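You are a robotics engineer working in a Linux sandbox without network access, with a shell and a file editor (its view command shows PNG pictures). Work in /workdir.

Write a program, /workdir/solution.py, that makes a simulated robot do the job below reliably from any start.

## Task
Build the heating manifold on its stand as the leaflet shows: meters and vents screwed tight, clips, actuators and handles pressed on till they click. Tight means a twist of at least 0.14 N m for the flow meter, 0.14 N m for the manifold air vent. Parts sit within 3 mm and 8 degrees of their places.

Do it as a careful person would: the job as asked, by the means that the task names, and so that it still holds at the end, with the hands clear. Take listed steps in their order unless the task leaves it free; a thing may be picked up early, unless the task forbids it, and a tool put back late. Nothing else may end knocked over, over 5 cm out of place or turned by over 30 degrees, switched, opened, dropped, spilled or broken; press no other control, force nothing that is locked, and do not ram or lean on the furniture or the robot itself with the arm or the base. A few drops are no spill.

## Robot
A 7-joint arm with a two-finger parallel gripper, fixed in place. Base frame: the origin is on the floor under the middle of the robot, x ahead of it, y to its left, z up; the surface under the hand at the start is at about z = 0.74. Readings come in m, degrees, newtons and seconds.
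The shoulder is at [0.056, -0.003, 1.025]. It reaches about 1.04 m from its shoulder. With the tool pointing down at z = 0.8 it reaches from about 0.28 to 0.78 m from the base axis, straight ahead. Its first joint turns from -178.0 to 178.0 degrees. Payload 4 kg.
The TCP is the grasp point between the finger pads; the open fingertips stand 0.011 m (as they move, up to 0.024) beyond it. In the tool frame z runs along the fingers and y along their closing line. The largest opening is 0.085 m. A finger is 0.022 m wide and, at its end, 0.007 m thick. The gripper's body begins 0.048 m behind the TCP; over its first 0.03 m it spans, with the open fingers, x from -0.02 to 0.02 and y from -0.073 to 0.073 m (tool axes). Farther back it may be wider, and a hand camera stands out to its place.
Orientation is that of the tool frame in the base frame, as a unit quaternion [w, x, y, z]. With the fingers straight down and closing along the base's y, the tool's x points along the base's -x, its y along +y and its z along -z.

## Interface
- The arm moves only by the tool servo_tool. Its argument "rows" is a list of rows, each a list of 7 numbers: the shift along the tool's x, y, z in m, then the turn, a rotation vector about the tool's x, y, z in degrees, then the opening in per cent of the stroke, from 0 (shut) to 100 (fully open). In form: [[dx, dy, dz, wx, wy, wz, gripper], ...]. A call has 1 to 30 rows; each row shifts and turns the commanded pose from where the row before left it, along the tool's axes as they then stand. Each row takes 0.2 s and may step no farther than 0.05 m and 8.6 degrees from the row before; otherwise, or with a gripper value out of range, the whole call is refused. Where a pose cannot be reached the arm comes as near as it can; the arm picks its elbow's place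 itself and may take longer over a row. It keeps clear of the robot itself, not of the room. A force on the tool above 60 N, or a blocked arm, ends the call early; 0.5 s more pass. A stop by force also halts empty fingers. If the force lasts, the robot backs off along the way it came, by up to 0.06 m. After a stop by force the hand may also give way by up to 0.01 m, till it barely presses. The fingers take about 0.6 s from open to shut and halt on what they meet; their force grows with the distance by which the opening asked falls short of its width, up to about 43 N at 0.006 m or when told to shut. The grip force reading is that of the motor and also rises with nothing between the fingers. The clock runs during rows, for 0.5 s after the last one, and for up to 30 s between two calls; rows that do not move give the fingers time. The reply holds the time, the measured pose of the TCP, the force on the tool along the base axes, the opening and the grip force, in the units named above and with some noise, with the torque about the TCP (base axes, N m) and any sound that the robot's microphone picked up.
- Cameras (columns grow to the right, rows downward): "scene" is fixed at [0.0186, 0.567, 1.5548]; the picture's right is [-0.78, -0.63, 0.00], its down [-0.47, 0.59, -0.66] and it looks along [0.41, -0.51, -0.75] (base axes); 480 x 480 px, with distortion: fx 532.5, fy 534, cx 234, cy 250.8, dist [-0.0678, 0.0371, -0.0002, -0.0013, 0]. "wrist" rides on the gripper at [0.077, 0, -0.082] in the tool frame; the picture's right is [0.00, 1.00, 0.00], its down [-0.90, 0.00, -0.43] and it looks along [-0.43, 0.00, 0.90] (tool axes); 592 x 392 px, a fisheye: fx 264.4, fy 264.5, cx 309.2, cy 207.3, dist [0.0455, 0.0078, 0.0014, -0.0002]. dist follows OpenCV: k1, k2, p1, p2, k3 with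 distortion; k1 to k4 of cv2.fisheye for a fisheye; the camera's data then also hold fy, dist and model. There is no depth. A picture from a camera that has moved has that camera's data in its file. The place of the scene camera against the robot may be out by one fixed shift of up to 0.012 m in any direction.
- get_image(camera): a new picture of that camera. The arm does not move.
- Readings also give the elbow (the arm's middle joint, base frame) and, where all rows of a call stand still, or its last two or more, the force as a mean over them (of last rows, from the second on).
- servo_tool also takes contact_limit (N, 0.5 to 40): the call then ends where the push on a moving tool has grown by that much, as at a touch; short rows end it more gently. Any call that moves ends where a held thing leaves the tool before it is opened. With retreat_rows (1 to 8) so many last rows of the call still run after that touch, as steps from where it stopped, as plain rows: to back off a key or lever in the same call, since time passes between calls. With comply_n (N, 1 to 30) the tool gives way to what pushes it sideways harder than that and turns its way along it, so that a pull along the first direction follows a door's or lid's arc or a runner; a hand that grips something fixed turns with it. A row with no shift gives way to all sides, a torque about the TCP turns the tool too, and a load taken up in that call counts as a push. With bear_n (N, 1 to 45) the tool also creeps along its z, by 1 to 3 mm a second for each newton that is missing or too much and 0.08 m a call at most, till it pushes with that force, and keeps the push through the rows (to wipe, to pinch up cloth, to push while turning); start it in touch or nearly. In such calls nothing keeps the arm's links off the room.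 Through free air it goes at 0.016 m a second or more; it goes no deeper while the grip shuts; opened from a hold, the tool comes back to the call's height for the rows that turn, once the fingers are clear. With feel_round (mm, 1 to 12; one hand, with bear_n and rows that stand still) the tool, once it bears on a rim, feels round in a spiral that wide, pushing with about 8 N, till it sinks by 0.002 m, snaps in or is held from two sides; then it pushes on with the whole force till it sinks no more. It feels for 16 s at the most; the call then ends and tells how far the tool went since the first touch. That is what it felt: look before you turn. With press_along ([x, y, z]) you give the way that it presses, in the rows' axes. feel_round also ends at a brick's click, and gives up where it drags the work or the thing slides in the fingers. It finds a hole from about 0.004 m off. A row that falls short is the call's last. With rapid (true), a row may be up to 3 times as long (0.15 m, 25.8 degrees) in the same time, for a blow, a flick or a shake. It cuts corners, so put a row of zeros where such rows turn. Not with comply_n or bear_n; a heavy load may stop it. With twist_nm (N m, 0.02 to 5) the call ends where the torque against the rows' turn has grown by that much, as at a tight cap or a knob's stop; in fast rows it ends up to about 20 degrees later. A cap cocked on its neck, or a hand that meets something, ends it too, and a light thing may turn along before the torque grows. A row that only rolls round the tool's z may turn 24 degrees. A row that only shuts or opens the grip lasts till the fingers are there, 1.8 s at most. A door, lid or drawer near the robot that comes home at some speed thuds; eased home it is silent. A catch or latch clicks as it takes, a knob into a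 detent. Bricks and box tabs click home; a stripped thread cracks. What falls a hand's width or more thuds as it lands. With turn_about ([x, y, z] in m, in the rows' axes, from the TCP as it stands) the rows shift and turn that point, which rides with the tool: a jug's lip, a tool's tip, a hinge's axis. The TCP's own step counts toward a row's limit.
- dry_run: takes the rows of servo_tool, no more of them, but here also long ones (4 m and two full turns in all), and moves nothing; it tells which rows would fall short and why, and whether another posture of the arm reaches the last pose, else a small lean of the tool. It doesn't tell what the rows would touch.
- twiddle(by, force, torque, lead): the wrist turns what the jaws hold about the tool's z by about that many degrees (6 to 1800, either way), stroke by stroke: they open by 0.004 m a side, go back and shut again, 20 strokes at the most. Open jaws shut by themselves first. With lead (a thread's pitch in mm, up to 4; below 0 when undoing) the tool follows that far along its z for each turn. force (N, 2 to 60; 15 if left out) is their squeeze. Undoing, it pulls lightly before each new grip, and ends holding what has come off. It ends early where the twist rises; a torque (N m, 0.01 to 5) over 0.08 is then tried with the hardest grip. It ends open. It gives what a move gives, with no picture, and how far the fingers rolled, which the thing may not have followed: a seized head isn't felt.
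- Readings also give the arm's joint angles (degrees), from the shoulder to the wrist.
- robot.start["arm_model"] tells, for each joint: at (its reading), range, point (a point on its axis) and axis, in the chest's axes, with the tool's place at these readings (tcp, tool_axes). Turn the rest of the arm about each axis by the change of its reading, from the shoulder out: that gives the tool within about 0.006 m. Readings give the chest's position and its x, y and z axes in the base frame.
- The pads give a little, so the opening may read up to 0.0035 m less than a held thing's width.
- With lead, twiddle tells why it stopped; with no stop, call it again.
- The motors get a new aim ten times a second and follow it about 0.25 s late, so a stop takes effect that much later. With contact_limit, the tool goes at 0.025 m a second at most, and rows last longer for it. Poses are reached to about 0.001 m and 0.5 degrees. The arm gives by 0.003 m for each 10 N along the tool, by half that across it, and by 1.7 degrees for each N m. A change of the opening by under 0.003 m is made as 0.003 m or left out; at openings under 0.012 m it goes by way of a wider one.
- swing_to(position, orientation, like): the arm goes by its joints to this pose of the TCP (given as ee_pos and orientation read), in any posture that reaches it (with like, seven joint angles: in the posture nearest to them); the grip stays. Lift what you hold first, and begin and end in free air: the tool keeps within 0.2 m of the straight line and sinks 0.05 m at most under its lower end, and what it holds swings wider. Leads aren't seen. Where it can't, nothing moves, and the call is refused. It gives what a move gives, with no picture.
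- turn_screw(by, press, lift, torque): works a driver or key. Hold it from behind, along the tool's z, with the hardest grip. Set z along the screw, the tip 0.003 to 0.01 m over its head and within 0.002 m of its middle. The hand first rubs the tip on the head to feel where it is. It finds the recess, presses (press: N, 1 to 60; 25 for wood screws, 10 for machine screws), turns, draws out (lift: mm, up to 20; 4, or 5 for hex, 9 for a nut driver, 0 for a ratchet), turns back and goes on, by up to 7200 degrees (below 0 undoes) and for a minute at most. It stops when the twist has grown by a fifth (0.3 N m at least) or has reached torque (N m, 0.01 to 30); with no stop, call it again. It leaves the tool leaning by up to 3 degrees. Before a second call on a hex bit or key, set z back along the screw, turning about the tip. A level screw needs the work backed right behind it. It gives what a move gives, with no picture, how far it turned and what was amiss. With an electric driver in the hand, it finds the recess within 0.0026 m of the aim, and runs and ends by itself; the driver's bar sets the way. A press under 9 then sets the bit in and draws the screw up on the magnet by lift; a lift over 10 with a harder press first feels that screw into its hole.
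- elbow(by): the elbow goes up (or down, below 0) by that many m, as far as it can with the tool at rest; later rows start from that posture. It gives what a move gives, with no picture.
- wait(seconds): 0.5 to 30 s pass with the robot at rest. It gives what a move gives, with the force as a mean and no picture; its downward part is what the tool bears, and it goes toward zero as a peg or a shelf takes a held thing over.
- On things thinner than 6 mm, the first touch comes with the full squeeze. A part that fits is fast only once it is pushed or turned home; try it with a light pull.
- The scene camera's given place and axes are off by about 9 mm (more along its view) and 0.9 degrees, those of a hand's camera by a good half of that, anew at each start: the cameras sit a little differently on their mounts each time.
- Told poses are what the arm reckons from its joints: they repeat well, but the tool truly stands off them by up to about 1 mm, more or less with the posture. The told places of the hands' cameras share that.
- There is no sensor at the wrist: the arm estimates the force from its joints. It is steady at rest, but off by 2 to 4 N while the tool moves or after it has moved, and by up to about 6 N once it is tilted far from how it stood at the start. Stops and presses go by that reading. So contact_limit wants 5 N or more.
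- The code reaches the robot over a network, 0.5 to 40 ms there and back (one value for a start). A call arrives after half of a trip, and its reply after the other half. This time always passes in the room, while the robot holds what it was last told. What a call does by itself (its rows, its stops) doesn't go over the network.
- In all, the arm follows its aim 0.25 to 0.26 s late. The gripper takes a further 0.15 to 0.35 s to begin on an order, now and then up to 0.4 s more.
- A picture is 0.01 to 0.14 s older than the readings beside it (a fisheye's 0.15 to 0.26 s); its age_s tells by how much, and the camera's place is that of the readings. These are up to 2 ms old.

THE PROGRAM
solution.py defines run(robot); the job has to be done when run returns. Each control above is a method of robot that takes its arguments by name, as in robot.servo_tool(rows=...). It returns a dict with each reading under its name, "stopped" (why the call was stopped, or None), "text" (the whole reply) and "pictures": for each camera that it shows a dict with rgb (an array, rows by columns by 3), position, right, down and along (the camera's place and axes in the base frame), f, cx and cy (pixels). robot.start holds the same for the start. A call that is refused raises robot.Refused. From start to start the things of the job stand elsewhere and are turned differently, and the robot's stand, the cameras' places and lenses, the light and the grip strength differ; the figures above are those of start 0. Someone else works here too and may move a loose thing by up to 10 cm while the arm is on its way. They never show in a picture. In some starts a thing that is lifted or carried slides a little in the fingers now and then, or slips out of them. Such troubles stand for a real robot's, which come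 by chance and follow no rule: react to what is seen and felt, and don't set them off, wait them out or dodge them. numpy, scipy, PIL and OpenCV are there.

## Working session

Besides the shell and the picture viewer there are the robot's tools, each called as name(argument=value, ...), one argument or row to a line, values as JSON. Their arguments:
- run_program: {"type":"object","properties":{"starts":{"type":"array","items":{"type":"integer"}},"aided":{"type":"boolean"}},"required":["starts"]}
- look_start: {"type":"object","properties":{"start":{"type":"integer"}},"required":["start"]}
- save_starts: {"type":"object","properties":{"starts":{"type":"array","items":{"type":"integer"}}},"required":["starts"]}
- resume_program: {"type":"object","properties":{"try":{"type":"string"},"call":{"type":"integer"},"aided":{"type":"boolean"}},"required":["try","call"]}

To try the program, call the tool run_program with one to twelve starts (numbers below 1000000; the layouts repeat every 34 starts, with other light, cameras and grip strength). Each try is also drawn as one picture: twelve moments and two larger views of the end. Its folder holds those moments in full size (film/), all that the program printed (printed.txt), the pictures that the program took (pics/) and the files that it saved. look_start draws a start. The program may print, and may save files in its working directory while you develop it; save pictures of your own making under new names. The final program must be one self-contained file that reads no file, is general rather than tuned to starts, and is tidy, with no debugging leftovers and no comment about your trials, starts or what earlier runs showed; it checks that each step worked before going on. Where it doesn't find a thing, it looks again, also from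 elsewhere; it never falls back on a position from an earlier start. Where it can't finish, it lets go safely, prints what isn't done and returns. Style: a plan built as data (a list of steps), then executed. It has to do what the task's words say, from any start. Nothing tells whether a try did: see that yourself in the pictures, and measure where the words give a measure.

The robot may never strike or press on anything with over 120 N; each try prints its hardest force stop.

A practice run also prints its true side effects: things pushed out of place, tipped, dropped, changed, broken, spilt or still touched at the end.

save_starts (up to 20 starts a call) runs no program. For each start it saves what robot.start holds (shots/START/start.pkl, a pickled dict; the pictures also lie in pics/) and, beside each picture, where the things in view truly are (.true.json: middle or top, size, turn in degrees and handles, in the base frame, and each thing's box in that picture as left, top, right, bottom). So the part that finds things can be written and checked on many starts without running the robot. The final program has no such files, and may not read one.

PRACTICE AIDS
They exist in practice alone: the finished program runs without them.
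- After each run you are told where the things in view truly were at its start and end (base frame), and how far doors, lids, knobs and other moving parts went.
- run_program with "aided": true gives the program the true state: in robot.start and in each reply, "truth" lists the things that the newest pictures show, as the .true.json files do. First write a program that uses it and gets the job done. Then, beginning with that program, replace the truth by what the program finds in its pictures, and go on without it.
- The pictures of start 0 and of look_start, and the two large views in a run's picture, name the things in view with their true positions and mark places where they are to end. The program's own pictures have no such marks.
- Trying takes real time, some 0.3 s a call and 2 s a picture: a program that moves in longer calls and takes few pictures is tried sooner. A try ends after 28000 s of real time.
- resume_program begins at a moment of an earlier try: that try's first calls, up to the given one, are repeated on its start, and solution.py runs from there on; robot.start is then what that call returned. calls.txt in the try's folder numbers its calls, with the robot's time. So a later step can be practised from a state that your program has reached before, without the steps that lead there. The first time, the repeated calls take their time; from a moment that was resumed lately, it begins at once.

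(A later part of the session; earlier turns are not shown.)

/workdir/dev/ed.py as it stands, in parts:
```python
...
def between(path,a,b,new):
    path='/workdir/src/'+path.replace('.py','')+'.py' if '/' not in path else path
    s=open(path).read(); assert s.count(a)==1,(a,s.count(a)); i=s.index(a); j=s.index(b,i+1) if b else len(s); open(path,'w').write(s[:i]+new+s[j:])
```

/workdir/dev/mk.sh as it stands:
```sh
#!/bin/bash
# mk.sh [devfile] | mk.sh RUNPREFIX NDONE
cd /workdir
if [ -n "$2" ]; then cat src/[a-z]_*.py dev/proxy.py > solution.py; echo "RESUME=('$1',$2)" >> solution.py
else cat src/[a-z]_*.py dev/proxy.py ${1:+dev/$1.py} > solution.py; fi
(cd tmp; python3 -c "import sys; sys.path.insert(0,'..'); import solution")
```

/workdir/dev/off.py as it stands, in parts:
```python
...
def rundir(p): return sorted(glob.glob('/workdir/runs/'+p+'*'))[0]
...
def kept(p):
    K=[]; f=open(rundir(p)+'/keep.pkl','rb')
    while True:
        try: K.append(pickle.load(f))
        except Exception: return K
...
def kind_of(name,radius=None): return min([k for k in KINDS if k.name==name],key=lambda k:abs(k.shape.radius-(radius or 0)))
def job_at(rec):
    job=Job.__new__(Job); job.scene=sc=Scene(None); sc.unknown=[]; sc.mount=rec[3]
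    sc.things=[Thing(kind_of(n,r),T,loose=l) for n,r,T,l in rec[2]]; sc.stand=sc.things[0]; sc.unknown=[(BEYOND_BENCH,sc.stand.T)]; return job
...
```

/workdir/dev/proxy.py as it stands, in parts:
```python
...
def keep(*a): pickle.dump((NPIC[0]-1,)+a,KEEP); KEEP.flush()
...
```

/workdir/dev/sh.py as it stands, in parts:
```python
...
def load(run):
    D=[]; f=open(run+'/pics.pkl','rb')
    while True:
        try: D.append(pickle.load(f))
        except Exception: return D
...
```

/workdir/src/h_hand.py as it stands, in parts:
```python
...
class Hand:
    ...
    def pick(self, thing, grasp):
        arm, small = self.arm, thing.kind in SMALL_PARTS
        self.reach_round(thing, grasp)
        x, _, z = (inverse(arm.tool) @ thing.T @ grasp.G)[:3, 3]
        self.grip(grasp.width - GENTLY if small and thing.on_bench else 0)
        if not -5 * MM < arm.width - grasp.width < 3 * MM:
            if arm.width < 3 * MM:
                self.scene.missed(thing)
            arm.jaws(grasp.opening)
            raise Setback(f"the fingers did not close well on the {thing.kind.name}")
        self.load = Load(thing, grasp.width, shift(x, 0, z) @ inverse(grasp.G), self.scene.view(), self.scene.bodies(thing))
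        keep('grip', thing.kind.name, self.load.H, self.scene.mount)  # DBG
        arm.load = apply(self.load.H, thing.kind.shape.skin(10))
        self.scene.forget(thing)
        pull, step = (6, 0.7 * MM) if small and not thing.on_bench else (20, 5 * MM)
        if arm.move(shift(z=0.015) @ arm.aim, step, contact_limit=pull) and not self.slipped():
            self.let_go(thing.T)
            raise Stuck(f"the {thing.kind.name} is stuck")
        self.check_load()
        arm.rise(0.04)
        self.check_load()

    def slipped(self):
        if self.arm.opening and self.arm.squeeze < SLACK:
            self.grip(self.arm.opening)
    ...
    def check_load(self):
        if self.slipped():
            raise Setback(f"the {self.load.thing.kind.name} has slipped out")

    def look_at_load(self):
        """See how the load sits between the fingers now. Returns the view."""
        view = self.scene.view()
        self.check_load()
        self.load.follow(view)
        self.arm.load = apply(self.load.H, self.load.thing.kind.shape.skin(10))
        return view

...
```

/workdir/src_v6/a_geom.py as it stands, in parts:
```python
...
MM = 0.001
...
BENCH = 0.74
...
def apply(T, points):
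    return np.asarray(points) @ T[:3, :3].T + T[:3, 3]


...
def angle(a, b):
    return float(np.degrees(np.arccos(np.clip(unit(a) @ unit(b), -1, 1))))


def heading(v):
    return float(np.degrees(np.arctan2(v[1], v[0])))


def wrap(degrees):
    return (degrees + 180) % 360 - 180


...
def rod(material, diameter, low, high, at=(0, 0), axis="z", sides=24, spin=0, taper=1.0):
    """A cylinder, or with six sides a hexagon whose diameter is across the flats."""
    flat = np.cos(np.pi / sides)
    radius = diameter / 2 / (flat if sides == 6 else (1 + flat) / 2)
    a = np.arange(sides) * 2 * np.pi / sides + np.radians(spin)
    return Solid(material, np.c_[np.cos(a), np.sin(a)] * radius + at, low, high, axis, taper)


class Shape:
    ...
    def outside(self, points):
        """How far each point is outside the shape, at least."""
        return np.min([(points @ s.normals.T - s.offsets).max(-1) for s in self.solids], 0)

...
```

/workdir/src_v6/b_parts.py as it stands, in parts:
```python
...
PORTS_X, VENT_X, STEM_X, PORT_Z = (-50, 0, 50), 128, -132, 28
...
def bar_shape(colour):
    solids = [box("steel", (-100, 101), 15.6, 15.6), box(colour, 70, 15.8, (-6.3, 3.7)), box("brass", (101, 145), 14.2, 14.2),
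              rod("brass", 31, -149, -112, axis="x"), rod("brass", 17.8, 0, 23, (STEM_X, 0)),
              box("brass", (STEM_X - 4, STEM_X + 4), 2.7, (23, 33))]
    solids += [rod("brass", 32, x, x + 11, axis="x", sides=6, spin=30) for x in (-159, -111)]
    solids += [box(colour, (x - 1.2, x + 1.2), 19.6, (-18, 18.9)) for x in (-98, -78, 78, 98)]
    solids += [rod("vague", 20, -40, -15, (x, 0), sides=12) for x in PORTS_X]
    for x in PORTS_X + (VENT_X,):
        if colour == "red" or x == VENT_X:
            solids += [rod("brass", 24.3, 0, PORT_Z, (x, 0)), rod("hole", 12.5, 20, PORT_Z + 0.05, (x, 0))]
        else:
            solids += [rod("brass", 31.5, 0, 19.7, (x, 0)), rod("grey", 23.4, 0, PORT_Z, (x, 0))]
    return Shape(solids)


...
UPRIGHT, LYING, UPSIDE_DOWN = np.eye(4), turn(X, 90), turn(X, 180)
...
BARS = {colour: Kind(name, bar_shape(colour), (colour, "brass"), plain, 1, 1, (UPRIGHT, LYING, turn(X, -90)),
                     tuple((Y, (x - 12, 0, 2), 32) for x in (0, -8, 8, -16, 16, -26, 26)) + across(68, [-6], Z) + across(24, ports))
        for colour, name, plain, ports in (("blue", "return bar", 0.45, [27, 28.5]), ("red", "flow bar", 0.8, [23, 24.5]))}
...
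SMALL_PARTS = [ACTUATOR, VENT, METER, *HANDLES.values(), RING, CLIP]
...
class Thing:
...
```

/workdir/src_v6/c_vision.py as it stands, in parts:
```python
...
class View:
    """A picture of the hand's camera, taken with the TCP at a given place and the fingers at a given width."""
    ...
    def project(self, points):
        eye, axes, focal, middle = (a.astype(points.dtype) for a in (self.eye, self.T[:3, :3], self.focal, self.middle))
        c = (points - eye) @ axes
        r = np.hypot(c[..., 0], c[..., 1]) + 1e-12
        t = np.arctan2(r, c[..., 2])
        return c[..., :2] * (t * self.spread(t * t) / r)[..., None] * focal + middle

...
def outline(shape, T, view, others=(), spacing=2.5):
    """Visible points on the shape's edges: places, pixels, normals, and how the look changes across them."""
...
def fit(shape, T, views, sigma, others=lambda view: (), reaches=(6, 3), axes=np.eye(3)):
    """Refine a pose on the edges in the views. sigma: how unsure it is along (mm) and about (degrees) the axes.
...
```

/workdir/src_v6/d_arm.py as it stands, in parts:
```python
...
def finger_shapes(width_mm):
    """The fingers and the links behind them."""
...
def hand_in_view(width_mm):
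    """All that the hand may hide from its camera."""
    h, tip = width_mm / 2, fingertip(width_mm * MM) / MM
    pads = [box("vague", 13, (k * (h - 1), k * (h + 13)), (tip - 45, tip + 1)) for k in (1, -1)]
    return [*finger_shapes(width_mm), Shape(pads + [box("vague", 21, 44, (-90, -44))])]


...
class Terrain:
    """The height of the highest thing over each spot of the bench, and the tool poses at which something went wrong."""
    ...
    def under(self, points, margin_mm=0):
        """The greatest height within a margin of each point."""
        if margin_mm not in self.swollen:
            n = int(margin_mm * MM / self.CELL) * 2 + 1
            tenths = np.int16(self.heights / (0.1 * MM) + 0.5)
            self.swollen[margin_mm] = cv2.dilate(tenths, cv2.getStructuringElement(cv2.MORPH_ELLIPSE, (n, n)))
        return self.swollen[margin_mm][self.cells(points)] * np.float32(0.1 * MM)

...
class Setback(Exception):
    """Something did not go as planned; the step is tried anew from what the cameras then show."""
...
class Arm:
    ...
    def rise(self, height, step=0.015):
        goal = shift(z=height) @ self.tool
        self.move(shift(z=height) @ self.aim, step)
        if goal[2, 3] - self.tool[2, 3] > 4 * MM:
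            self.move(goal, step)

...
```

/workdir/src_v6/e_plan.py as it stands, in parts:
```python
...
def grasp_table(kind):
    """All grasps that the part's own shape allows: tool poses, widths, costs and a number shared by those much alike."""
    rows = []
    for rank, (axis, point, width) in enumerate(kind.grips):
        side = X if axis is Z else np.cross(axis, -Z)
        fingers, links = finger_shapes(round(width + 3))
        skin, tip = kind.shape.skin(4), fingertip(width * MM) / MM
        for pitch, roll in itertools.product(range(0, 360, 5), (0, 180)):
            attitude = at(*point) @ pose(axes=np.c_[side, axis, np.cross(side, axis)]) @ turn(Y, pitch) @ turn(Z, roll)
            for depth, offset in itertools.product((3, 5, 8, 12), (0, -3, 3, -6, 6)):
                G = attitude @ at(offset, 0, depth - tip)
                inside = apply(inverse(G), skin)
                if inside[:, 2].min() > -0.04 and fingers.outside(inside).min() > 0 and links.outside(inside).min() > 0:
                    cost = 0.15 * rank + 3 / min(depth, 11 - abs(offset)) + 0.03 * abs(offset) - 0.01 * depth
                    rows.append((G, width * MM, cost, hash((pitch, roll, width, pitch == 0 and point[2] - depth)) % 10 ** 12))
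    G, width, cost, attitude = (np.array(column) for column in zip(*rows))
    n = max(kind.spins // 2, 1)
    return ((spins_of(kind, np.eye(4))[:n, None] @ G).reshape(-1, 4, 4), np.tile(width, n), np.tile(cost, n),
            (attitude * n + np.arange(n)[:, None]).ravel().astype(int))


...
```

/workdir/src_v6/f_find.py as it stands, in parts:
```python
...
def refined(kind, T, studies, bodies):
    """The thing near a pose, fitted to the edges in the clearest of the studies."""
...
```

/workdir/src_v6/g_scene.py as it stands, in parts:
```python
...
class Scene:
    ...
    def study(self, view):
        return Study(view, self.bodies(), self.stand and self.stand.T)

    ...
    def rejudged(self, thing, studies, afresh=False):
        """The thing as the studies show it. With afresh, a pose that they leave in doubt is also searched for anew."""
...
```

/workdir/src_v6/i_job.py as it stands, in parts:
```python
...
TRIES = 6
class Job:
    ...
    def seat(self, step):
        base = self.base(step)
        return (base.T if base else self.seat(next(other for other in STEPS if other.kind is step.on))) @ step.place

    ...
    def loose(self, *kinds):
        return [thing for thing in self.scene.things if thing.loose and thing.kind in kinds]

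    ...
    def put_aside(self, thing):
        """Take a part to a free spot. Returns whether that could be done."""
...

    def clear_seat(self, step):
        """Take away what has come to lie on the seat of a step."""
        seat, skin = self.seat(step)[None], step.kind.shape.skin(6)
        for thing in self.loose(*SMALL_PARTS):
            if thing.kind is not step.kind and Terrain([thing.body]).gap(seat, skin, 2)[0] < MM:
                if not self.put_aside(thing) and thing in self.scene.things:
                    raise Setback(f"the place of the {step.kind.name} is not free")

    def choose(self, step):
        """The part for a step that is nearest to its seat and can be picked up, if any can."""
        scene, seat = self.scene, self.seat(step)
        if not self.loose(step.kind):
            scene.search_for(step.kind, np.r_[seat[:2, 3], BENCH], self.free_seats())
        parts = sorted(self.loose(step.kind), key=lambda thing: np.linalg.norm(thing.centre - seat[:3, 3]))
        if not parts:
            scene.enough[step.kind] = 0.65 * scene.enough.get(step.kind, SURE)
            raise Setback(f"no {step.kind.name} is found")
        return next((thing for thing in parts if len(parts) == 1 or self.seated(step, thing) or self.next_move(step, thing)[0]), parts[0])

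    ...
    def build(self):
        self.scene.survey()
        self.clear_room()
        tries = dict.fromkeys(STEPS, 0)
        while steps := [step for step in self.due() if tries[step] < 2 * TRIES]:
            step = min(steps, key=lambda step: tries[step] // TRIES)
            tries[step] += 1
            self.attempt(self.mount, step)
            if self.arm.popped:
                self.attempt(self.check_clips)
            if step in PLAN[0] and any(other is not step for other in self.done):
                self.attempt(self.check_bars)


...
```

```bash
cd /workdir; cat dev/t25.py; cat > dev/t27.py <<'EOF'
"""overlay of bar model on pictures"""
from dev.off import *
r=rundir('041_start0'); D=load(r); K=kept('041_start0'); ims=[]
for pic in (85,72):
    g=[k for k in K if k[1]=='grip' and k[0]<=pic][-1]; d=D[pic]; v=View(d['pic'],d['p'],d['w'],g[4]); kind=kind_of(g[2])
    hand=[(s,v.tool) for s in hand_in_view(round(v.width/MM))]
    T,s=fit(kind.shape,v.tool@g[3],[v],(2,2,2,2,2,2),lambda _:hand); print(s)
    im=cv2.resize(d['pic']['rgb'],None,fx=4,fy=4,interpolation=cv2.INTER_CUBIC).copy()
    p=outline(kind.shape,T,v,hand,0.7)[1]
    for x,y in (p+0.5)*4-0.5: cv2.circle(im,(int(round(x)),int(round(y))),1,(0,255,0),-1)
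    c=np.int32(v.project(apply(T,np.array([0,0,-0.012])))*4); ims.append(im[max(c[1]-280,0):c[1]+280,c[0]-600:c[0]+600])
from PIL import Image; Image.fromarray(np.vstack(ims)).save('/workdir/tmp/m.png')
EOF
cat > tmp/e.py <<'EOF'
from dev.ed import *
sub('b_parts','''    solids += [rod("vague", 20, -40, -15, (x, 0), sides=12) for x in PORTS_X]
''','''    solids += [outlet for x in PORTS_X for outlet in (rod("brass", 22, -25, -15, (x, 0), sides=6), rod("brass", 20, -40, -25, (x, 0)))]
''')
EOF
./py -m tmp.e; ./py -m dev.t27
```

```text
"""bars found in the survey views, with one rest and with three"""
from dev.off import *
L.log=lambda *a:None
def first(run):
    f=open(run+'/pics.pkl','rb'); D=[]
    while True:
        d=pickle.load(f)
        if len(D)>11 and 'sweep' not in d['tag']: return D
        D.append(d)
ALL=BARS['red'].rests
for r in sorted(sum((glob.glob('/workdir/runs/%s*'%p) for p in sys.argv[1:]),[])):
    D=first(r); rec=[k for k in kept(r.split('/')[-1]) if k[1]=='scene'][0]; sc=job_at(rec).scene; sc.things=sc.things[:2]
    S=[sc.study(View(d['pic'],d['p'],d['w'],sc.mount)) for d in D]; tr={t['name']:t for d in D for t in d['truth'] or []}; out=[]
    for rests in (ALL[:1],ALL):
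        sc.things=sc.things[:2]
        for kind in BARS.values():
            kind.rests=rests
            f=find(kind,1,S,sc.bench_grid(),Terrain([sc.stand.body]),sc.bodies())
            t=tr[kind.name]; sc.things+=f[:1]
            out.append('%.2f/%.0f/%.0f/%.0f'%(f[0].sure,np.linalg.norm(f[0].centre-t['centre'])/MM,angle(f[0].T[:3,2],Z)-t['tilt'],wrap(heading(f[0].T[:3,0])-t['yaw'])) if f else 'none')
    print(r[-11:],*out,flush=True)
0.5972096561373568
0.5024408375565155
```

View /workdir/tmp/m.png

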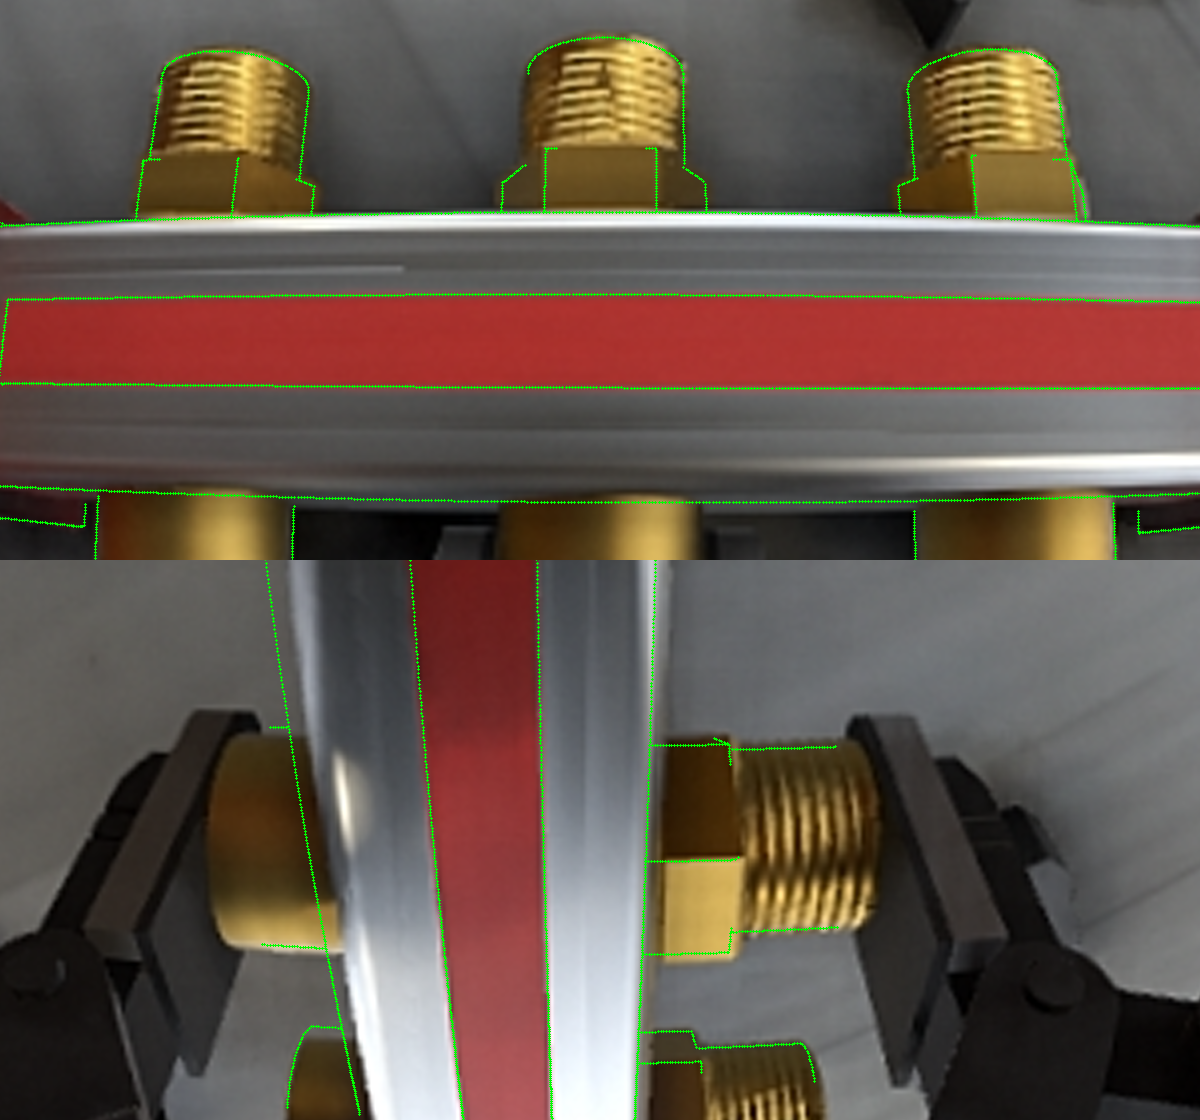

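```bash
cd /workdir; cat > tmp/e.py <<'EOF'
from dev.ed import *
sub('b_parts','''rod("brass", 22, -25, -15, (x, 0), sides=6), rod("brass", 20, -40, -25, (x, 0))''','''rod("brass", 23, -26, -15, (x, 0), sides=6), rod("brass", 20.5, -40, -26, (x, 0))''')
sub('e_plan','''    rows = []
    for rank, (axis, point, width) in enumerate(kind.grips):
        side = X if axis is Z else np.cross(axis, -Z)
        fingers, links = finger_shapes(round(width + 3))
''','''    rows, room = [], 0 if kind in SMALL_PARTS else 2.2
    for rank, (axis, point, width) in enumerate(kind.grips):
        side = X if axis is Z else np.cross(axis, -Z)
        fingers, links = finger_shapes(round(width + 3 + 2 * room))
''')
sub('e_plan','''fingers.outside(inside).min() > 0 and''','''fingers.outside(inside).min() > room * MM and''')
sub('h_hand','''        arm.rise(0.04)
        self.check_load()
''','''        arm.rise(0.04)
        self.check_load()
        if self.load.dangles:
            self.look_at_load()
''')
between('i_job','''    def clear_seat(self, step):''','''    def choose(''','''    def in_the_way(self, step):
        """The other loose parts that lie on the seat of a step; of the bars, also one that lies beneath it."""
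        skin = apply(self.seat(step), step.kind.shape.skin(6))
        return [thing for thing in self.loose(*SMALL_PARTS, *BARS.values()) if thing.kind is not step.kind and (
            Terrain([thing.body]).under(skin, 2) > (skin[:, 2] - MM if thing.kind in SMALL_PARTS else BENCH + MM)).any()]

    def clear_seat(self, step):
        for thing in self.in_the_way(step):
            if not self.put_aside(thing) and thing in self.scene.things and thing.kind in SMALL_PARTS:
                raise Setback(f"the place of the {step.kind.name} is not free")

''')
sub('i_job','''key=lambda step: tries[step] // TRIES)''','''key=lambda step: (tries[step] // TRIES, len(self.in_the_way(step))))''')
EOF
./py -m tmp.e; cat > dev/t28.py <<'EOF'
"""bar rechecks vs truth, old result and new afresh result"""
from dev.off import *
L.keep=L.log=lambda *a:None
for kind in BARS.values():
    G,w,c,a=grasp_table(kind); print(kind.name,{round(x/MM):int((w==x).sum()) for x in set(w)})
for r in sorted(glob.glob('/workdir/runs/'+sys.argv[1]+'*')):
    D=load(r); K=[]; f=open(r+'/keep.pkl','rb')
    while True:
        try: K.append(pickle.load(f))
        except Exception: break
    recs=[k for k in K if k[1]=='scene']
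    if not recs: continue
    sc=job_at(recs[0]).scene; sc.things=[t for t in sc.things if not t.kind.grips]
    for k in K:
        if k[1]=='recheck' and 'bar' in k[2] and k[6] and k[4]>0.2:
            d=D[k[0]]; kind=kind_of(k[2]); tr=[x for x in d['truth'] if x['name'].endswith(k[2])]
            if not tr or tr[0]['tilt']<20: continue
            S=[sc.study(View(d['pic'],d['p'],d['w'],k[7])) for d in D[k[0]-1:k[0]+1]]
            now=sc.rejudged(Thing(kind,k[3]),S,True); t=tr[0]
            e=lambda T:'%4.0f %4.1f %4.0f'%(angle(T[:3,2],Z)-t['tilt'],np.linalg.norm(apply(T,kind.shape.centre)-t['centre'])/MM,wrap(heading(T[:3,0])-t['yaw']))
            print(r[-7:],k[0],k[2][:4],t['tilt'],'old %.2f'%k[4],e(k[3]),'| new %.2f'%now.sure,e(now.T))
EOF
./py -m dev.t28 041; sed -n '/^def search/,$p' src/f_find.py
```

```text
return bar {32: 2740, 68: 420, 24: 444}
flow bar {32: 2740, 68: 420, 24: 436}
_start0 57 flow 90 old 1.37    1  1.1   -0 | new 1.39    0  1.2   -0
_start0 62 flow 90 old 0.89    2  1.3   -0 | new 0.87    1  1.3    0
_start0 69 flow 90 old 1.00    2  0.7   -0 | new 0.84    1  0.8    0
_start0 74 flow 90 old 0.91    2  0.9    0 | new 0.94    2  0.8    0
_start0 83 flow 90 old 0.90    2  0.7   -0 | new 0.98    2  0.6   -0
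_start0 91 flow 90 old 0.73    5  7.5   -0 | new 1.04    1  1.2    0
_start0 100 flow 90 old 0.77    6  8.0   -0 | new 1.11    2  1.2   -0
_start1 38 retu 90 old 1.68    2  1.2    1 | new 1.69    1  1.2    1
_start1 43 retu 90 old 1.50    3  1.7   -0 | new 1.67    2  1.7   -0
_start1 50 retu 114 old 1.33  -45  6.4   -0 | new 0.97  -46  6.4   -0
_start1 57 retu 90 old 0.95    2  1.2    0 | new 1.20    2  1.2    0
_start1 84 flow 90 old 0.99    3  0.9    0 | new 0.97    2  1.2    0
_start1 93 flow 90 old 0.79    3  1.5    0 | new 0.88    3  1.4    0
_start1 102 flow 90 old 0.84    3  1.5    0 | new 0.90    3  1.5    0
_start2 43 retu 43 old 1.51    1  1.0   -0 | new 1.37    0  1.1   -0
_start2 127 flow 90 old 0.91   -0  1.2    0 | new 1.06    0  1.1    0
_start2 146 flow 90 old 0.84    3  1.0    1 | new 0.79    2  1.2    1
_start2 154 flow 90 old 0.97    1  1.6    0 | new 1.07    1  1.5    0
_start5 33 retu 90 old 1.20    2  0.9   -0 | new 1.20    2  0.9   -0
_start9 36 retu 30 old 1.27   -0  0.9    0 | new 1.05   -1  1.0    0
def search(kind, place, studies, ground):
    """The pose near a place that best fits the colours and edges in the pictures."""
    rng, shape = np.random.default_rng(0), kind.shape
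    extent = np.maximum(np.ptp(shape.corners, axis=0) / 2, max(0.015, shape.radius / 4))

    def shaken(poses, count, way, yaw, tilt):
        poses = poses.repeat(count, 0)
        keep = (np.arange(len(poses)) % count > 0)[:, None]
        R = Rotation.from_rotvec(keep * rng.normal(0, (tilt, tilt, yaw), (len(poses), 3)), degrees=True).as_matrix()
        centres = np.einsum("nij,nj->ni", poses[:, :3, :3], shape.centre + keep * rng.normal(0, way * extent, (len(poses), 3)))
        centres += poses[:, :3, 3]
        poses[:, :3, :3] = R @ poses[:, :3, :3]
        poses[:, :3, 3] = centres - poses[:, :3, :3] @ shape.centre
        return dropped(shape, poses, ground)

    starts = np.array([kind.resting(rest, place, yaw) for rest in kind.rests for yaw in range(0, 360, 15)])
    count = 2000 // len(starts)
    poses = shaken(starts, count, 0.45, 5, 0)
    for keep, scale in ((24, 1), (16, 0.7), (10, 0.5), (6, 0.3), (3, 0.15), (1, 0)):
        score = (evidence(shape, poses, studies)[0] + 3 * edge_evidence(shape, poses, studies)).reshape(-1, count)
        best = np.argsort(-score.max(1))[:keep]
        poses, count = poses[best * count + score[best].argmax(1)], 400 // keep
        if scale:
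            poses = shaken(poses, count, 0.22 * scale, 8 * scale, 4 * scale * bool(kind.grips))
    return poses[0]


def hiding(bodies):
    """What may hide a thing in a view: the given bodies and the hand."""
    return lambda view: [*bodies, *((shape, view.tool) for shape in hand_in_view(round(view.width / MM)))]


def respun(kind, T, like):
    """The same pose of a round part, but named so that it is not spun against another."""
    return T @ turn(Z, heading(T[:3, :3].T @ like[:3, 0])) if kind.spins > 2 else T


def judged(kind, T, studies):
    """A thing in that pose, with how well colours and edges bear it out (about 1 if they do) and how much of it shows."""
    (colours,), (seen,) = evidence(kind.shape, T[None], studies)
    colours, edges = colours / (seen + 0.25), np.max(edge_evidence(kind.shape, T[None], studies), initial=0) / (seen + 0.25)
    if "black" in kind.colours:             # black in the light looks like a shadow, but for its sharp edges
        colours, edges = colours + 1.5, min(edges, 0.85) ** 3
    if kind in (METER, VENT) and T[2, 2] > 0.98:            # upright, they turn their sides from the light
        colours += 0.7
    return Thing(kind, T, float(max(colours, 0) * edges / kind.plain), float(seen))


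def at_rest(kind, T):
    """The nearest pose in which a thing rests on the bare bench, and how far off that is (about 1: as far as a fit errs)."""
    T = levelled(kind, T)
    rest = min(kind.rests, key=lambda rest: angle(T[2, :3], rest[2, :3]))
    lift = apply(T, kind.shape.corners)[:, 2].min() - BENCH
    level = kind.resting(rest, np.r_[apply(T, kind.shape.centre)[:2], BENCH], heading(T[:3, :3] @ rest[0, :3]))
    return level, max(lift / (2.5 * MM), angle(T[2, :3], rest[2, :3]) / (3 if kind is METER else 5))


def refined(kind, T, studies, bodies):
    """The thing near a pose, fitted to the edges in the clearest of the studies."""
    near = clearest(studies, kind.shape, apply(T, kind.shape.centre), 5)
    views, others, level, off, support = [study.view for study in near], hiding(bodies), T, 0, 0
    if kind.grips and len(near) > 1:
        free, support = fit(kind.shape, T, views, (3, 3, 1.5, 2, 2, 5), others)
        T = respun(kind, free, T)
        level, off = at_rest(kind, T) if kind in SMALL_PARTS else (T, np.inf)
    if near and off < 3:
        offsets = [0 * X] + [way * 4 * MM for way in (X, -X, Y, -Y) if kind is CLIP or len(near) == 1 and kind in SMALL_PARTS]
        fits = [fit(kind.shape, pose(offset) @ level, views, (3, 3, 0, 0, 0, 5), others, (6, 3) if level is T else (5, 3))
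                for offset in offsets]
        best = max(fits, key=lambda result: result[1] + 0.03 * (result is fits[0]))
        if off < 1 or best[1] > 0.9 * support:
            T = respun(kind, best[0], level)
    return judged(kind, T, near)


def either_way(kind, T, studies, bodies):
    """As refined; but a bar looks much the same end for end and in the other colour, so it is tried in these ways, too."""
    thing = refined(kind, T, studies, bodies)
    near = clearest(studies, kind.shape, thing.centre, 5)
    if kind not in BARS.values() or len(near) < 2:
        return thing
    if kind is not max(BARS.values(), key=lambda bar: evidence(bar.shape, thing.T[None], near)[0][0]):
        return Thing(kind, T, 0, thing.seen)
    return max(thing, refined(kind, thing.T @ turn(Z, 180), studies, bodies), key=lambda bar: fit(
        BAR_ENDS, bar.T, [study.view for study in near], (0.5,) * 6, hiding([*bodies, bar.body]), (3,))[1])


def find(kind, count, studies, grid, ground, bodies, sockets=()):
    """What may be things of a kind that the known bodies do not account for, the surest first; also those in sockets."""
    studies = [study.expecting(bodies) for study in studies]
    found = [refined(kind, T, studies, bodies) for T in sockets]
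    for tried, place in enumerate(itertools.islice(likely_places(kind, studies, grid), count + 10) if studies else ()):
        good = [thing for thing in found if thing.sure > SURE]
        if len(good) >= count and tried > count + 1:
            break
        near = clearest(studies, kind.shape, place, 3)
        if near and not any(kind.shape.outside(apply(inverse(thing.T), place + Z * 0.01)) < 0.012 for thing in good):
            new = either_way(kind, search(kind, place, near, ground), studies, bodies)
            if not any(new.sure <= thing.sure and overlap(new, thing) for thing in found):
                found = [thing for thing in found if not overlap(new, thing)] + [new]
    return sorted(found, key=lambda thing: -thing.sure)


def overlap(one, other):
    inside = other.kind.shape.outside(apply(inverse(other.T) @ one.T, one.kind.shape.facets[0])) < 2 * MM
    return inside.mean() > 0.2 or np.linalg.norm(one.centre - other.centre) < 0.012
```

```bash
cd /workdir; cat > tmp/e.py <<'EOF'
from dev.ed import *
sub('f_find','''a bar looks much the same end for end and in the other colour, so it is tried in these ways, too."""''','''a bar looks much the same end for end, in the other colour and, when lying, on its other side."""''')
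sub('f_find','''        return Thing(kind, T, 0, thing.seen)
''','''        return Thing(kind, T, 0, thing.seen)
    if thing.T[2, 2] < 0.8:
        thing = max(thing, refined(kind, thing.T @ UPSIDE_DOWN, studies, bodies), key=lambda bar: bar.sure)
''')
EOF
./py -m tmp.e; (./py -m dev.t28 041 | awk '{print $1,$2,$3,$4,$11,$12,$13,$14,$15}' | paste - - ) & ./py -m dev.t25 040 039_start4; wait
```

```text
039_start42 0.66/1/0/0 0.94/2/0/-0 0.67/1/0/0 0.94/2/0/-0
039_start44 0.52/1/0/0 0.52/1/1/0 0.50/1/0/0 0.53/1/1/0
return bar {32: 2740,     	flow bar {32: 2740,     
_start0 57 flow 90 new 1.39 0 1.2 -0	_start0 62 flow 90 new 0.87 1 1.3 0
_start0 69 flow 90 new 0.84 1 0.8 0	_start0 74 flow 90 new 0.94 2 0.8 0
_start0 83 flow 90 new 0.98 2 0.6 -0	_start0 91 flow 90 new 1.03 1 1.2 0
_start0 100 flow 90 new 1.11 1 1.2 -0	_start1 38 retu 90 new 1.69 1 1.2 1
_start1 43 retu 90 new 1.67 2 1.7 -0	_start1 50 retu 114 new 1.69 1 1.1 -0
_start1 57 retu 90 new 1.20 2 1.2 0	_start1 84 flow 90 new 0.97 2 1.2 0
_start1 93 flow 90 new 0.88 3 1.4 0	_start1 102 flow 90 new 0.90 3 1.5 0
_start2 43 retu 43 new 1.37 0 1.1 -0	_start2 127 flow 90 new 1.06 0 1.1 0
_start2 146 flow 90 new 0.79 2 1.2 1	_start2 154 flow 90 new 1.07 1 1.5 0
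_start5 33 retu 90 new 1.20 2 0.9 -0	_start9 36 retu 30 new 1.05 -1 1.0 0
039_start45 0.84/1/0/-0 0.77/1/1/0 0.84/1/0/-0 0.77/1/1/0
039_start46 0.96/2/0/-0 0.67/1/1/-0 0.96/2/0/-0 0.67/1/1/-0
039_start47 0.60/1/0/-0 0.72/1/1/-0 0.59/1/1/-0 0.72/1/1/-0
039_start48 0.74/1/0/-0 1.05/1/0/-0 0.75/1/0/-0 1.05/1/0/-0
040_start53 0.72/1/1/0 0.79/1/0/0 0.73/1/1/0 0.79/1/0/0
040_start54 0.69/1/0/-0 0.62/1/1/-0 0.70/1/0/-0 0.61/1/1/-0
040_start56 0.82/2/0/-0 0.79/3/0/-0 0.82/2/0/-0 0.79/3/0/-1
040_start57 0.69/2/0/-0 1.06/1/0/0 0.70/2/0/-0 1.06/1/0/0
040_start58 0.83/2/1/-0 0.87/2/1/-0 0.82/2/1/-0 0.87/2/1/-0
040_start59 0.71/2/0/0 0.63/2/1/-0 0.71/2/1/0 0.63/3/1/-0
040_start60 0.93/2/0/0 1.01/2/1/-0 0.93/2/0/0 1.01/2/1/-0
040_start61 0.87/2/0/-0 0.66/1/1/-0 0.91/2/1/-0 0.65/1/1/-0
040_start62 0.83/1/1/1 0.86/1/0/-0 0.84/1/1/1 0.85/1/0/-0
```

```bash
cd /workdir; timeout 300 ./py -m dev.real 0 1 2>&1 | cut -c1-250; dev/mk.sh
```

```text
0 [] done 19 moves 35 deg 11121 52s {'ASIDE actuator ': 1}
1 [] done 19 moves 34 deg 11495 42s {}
```

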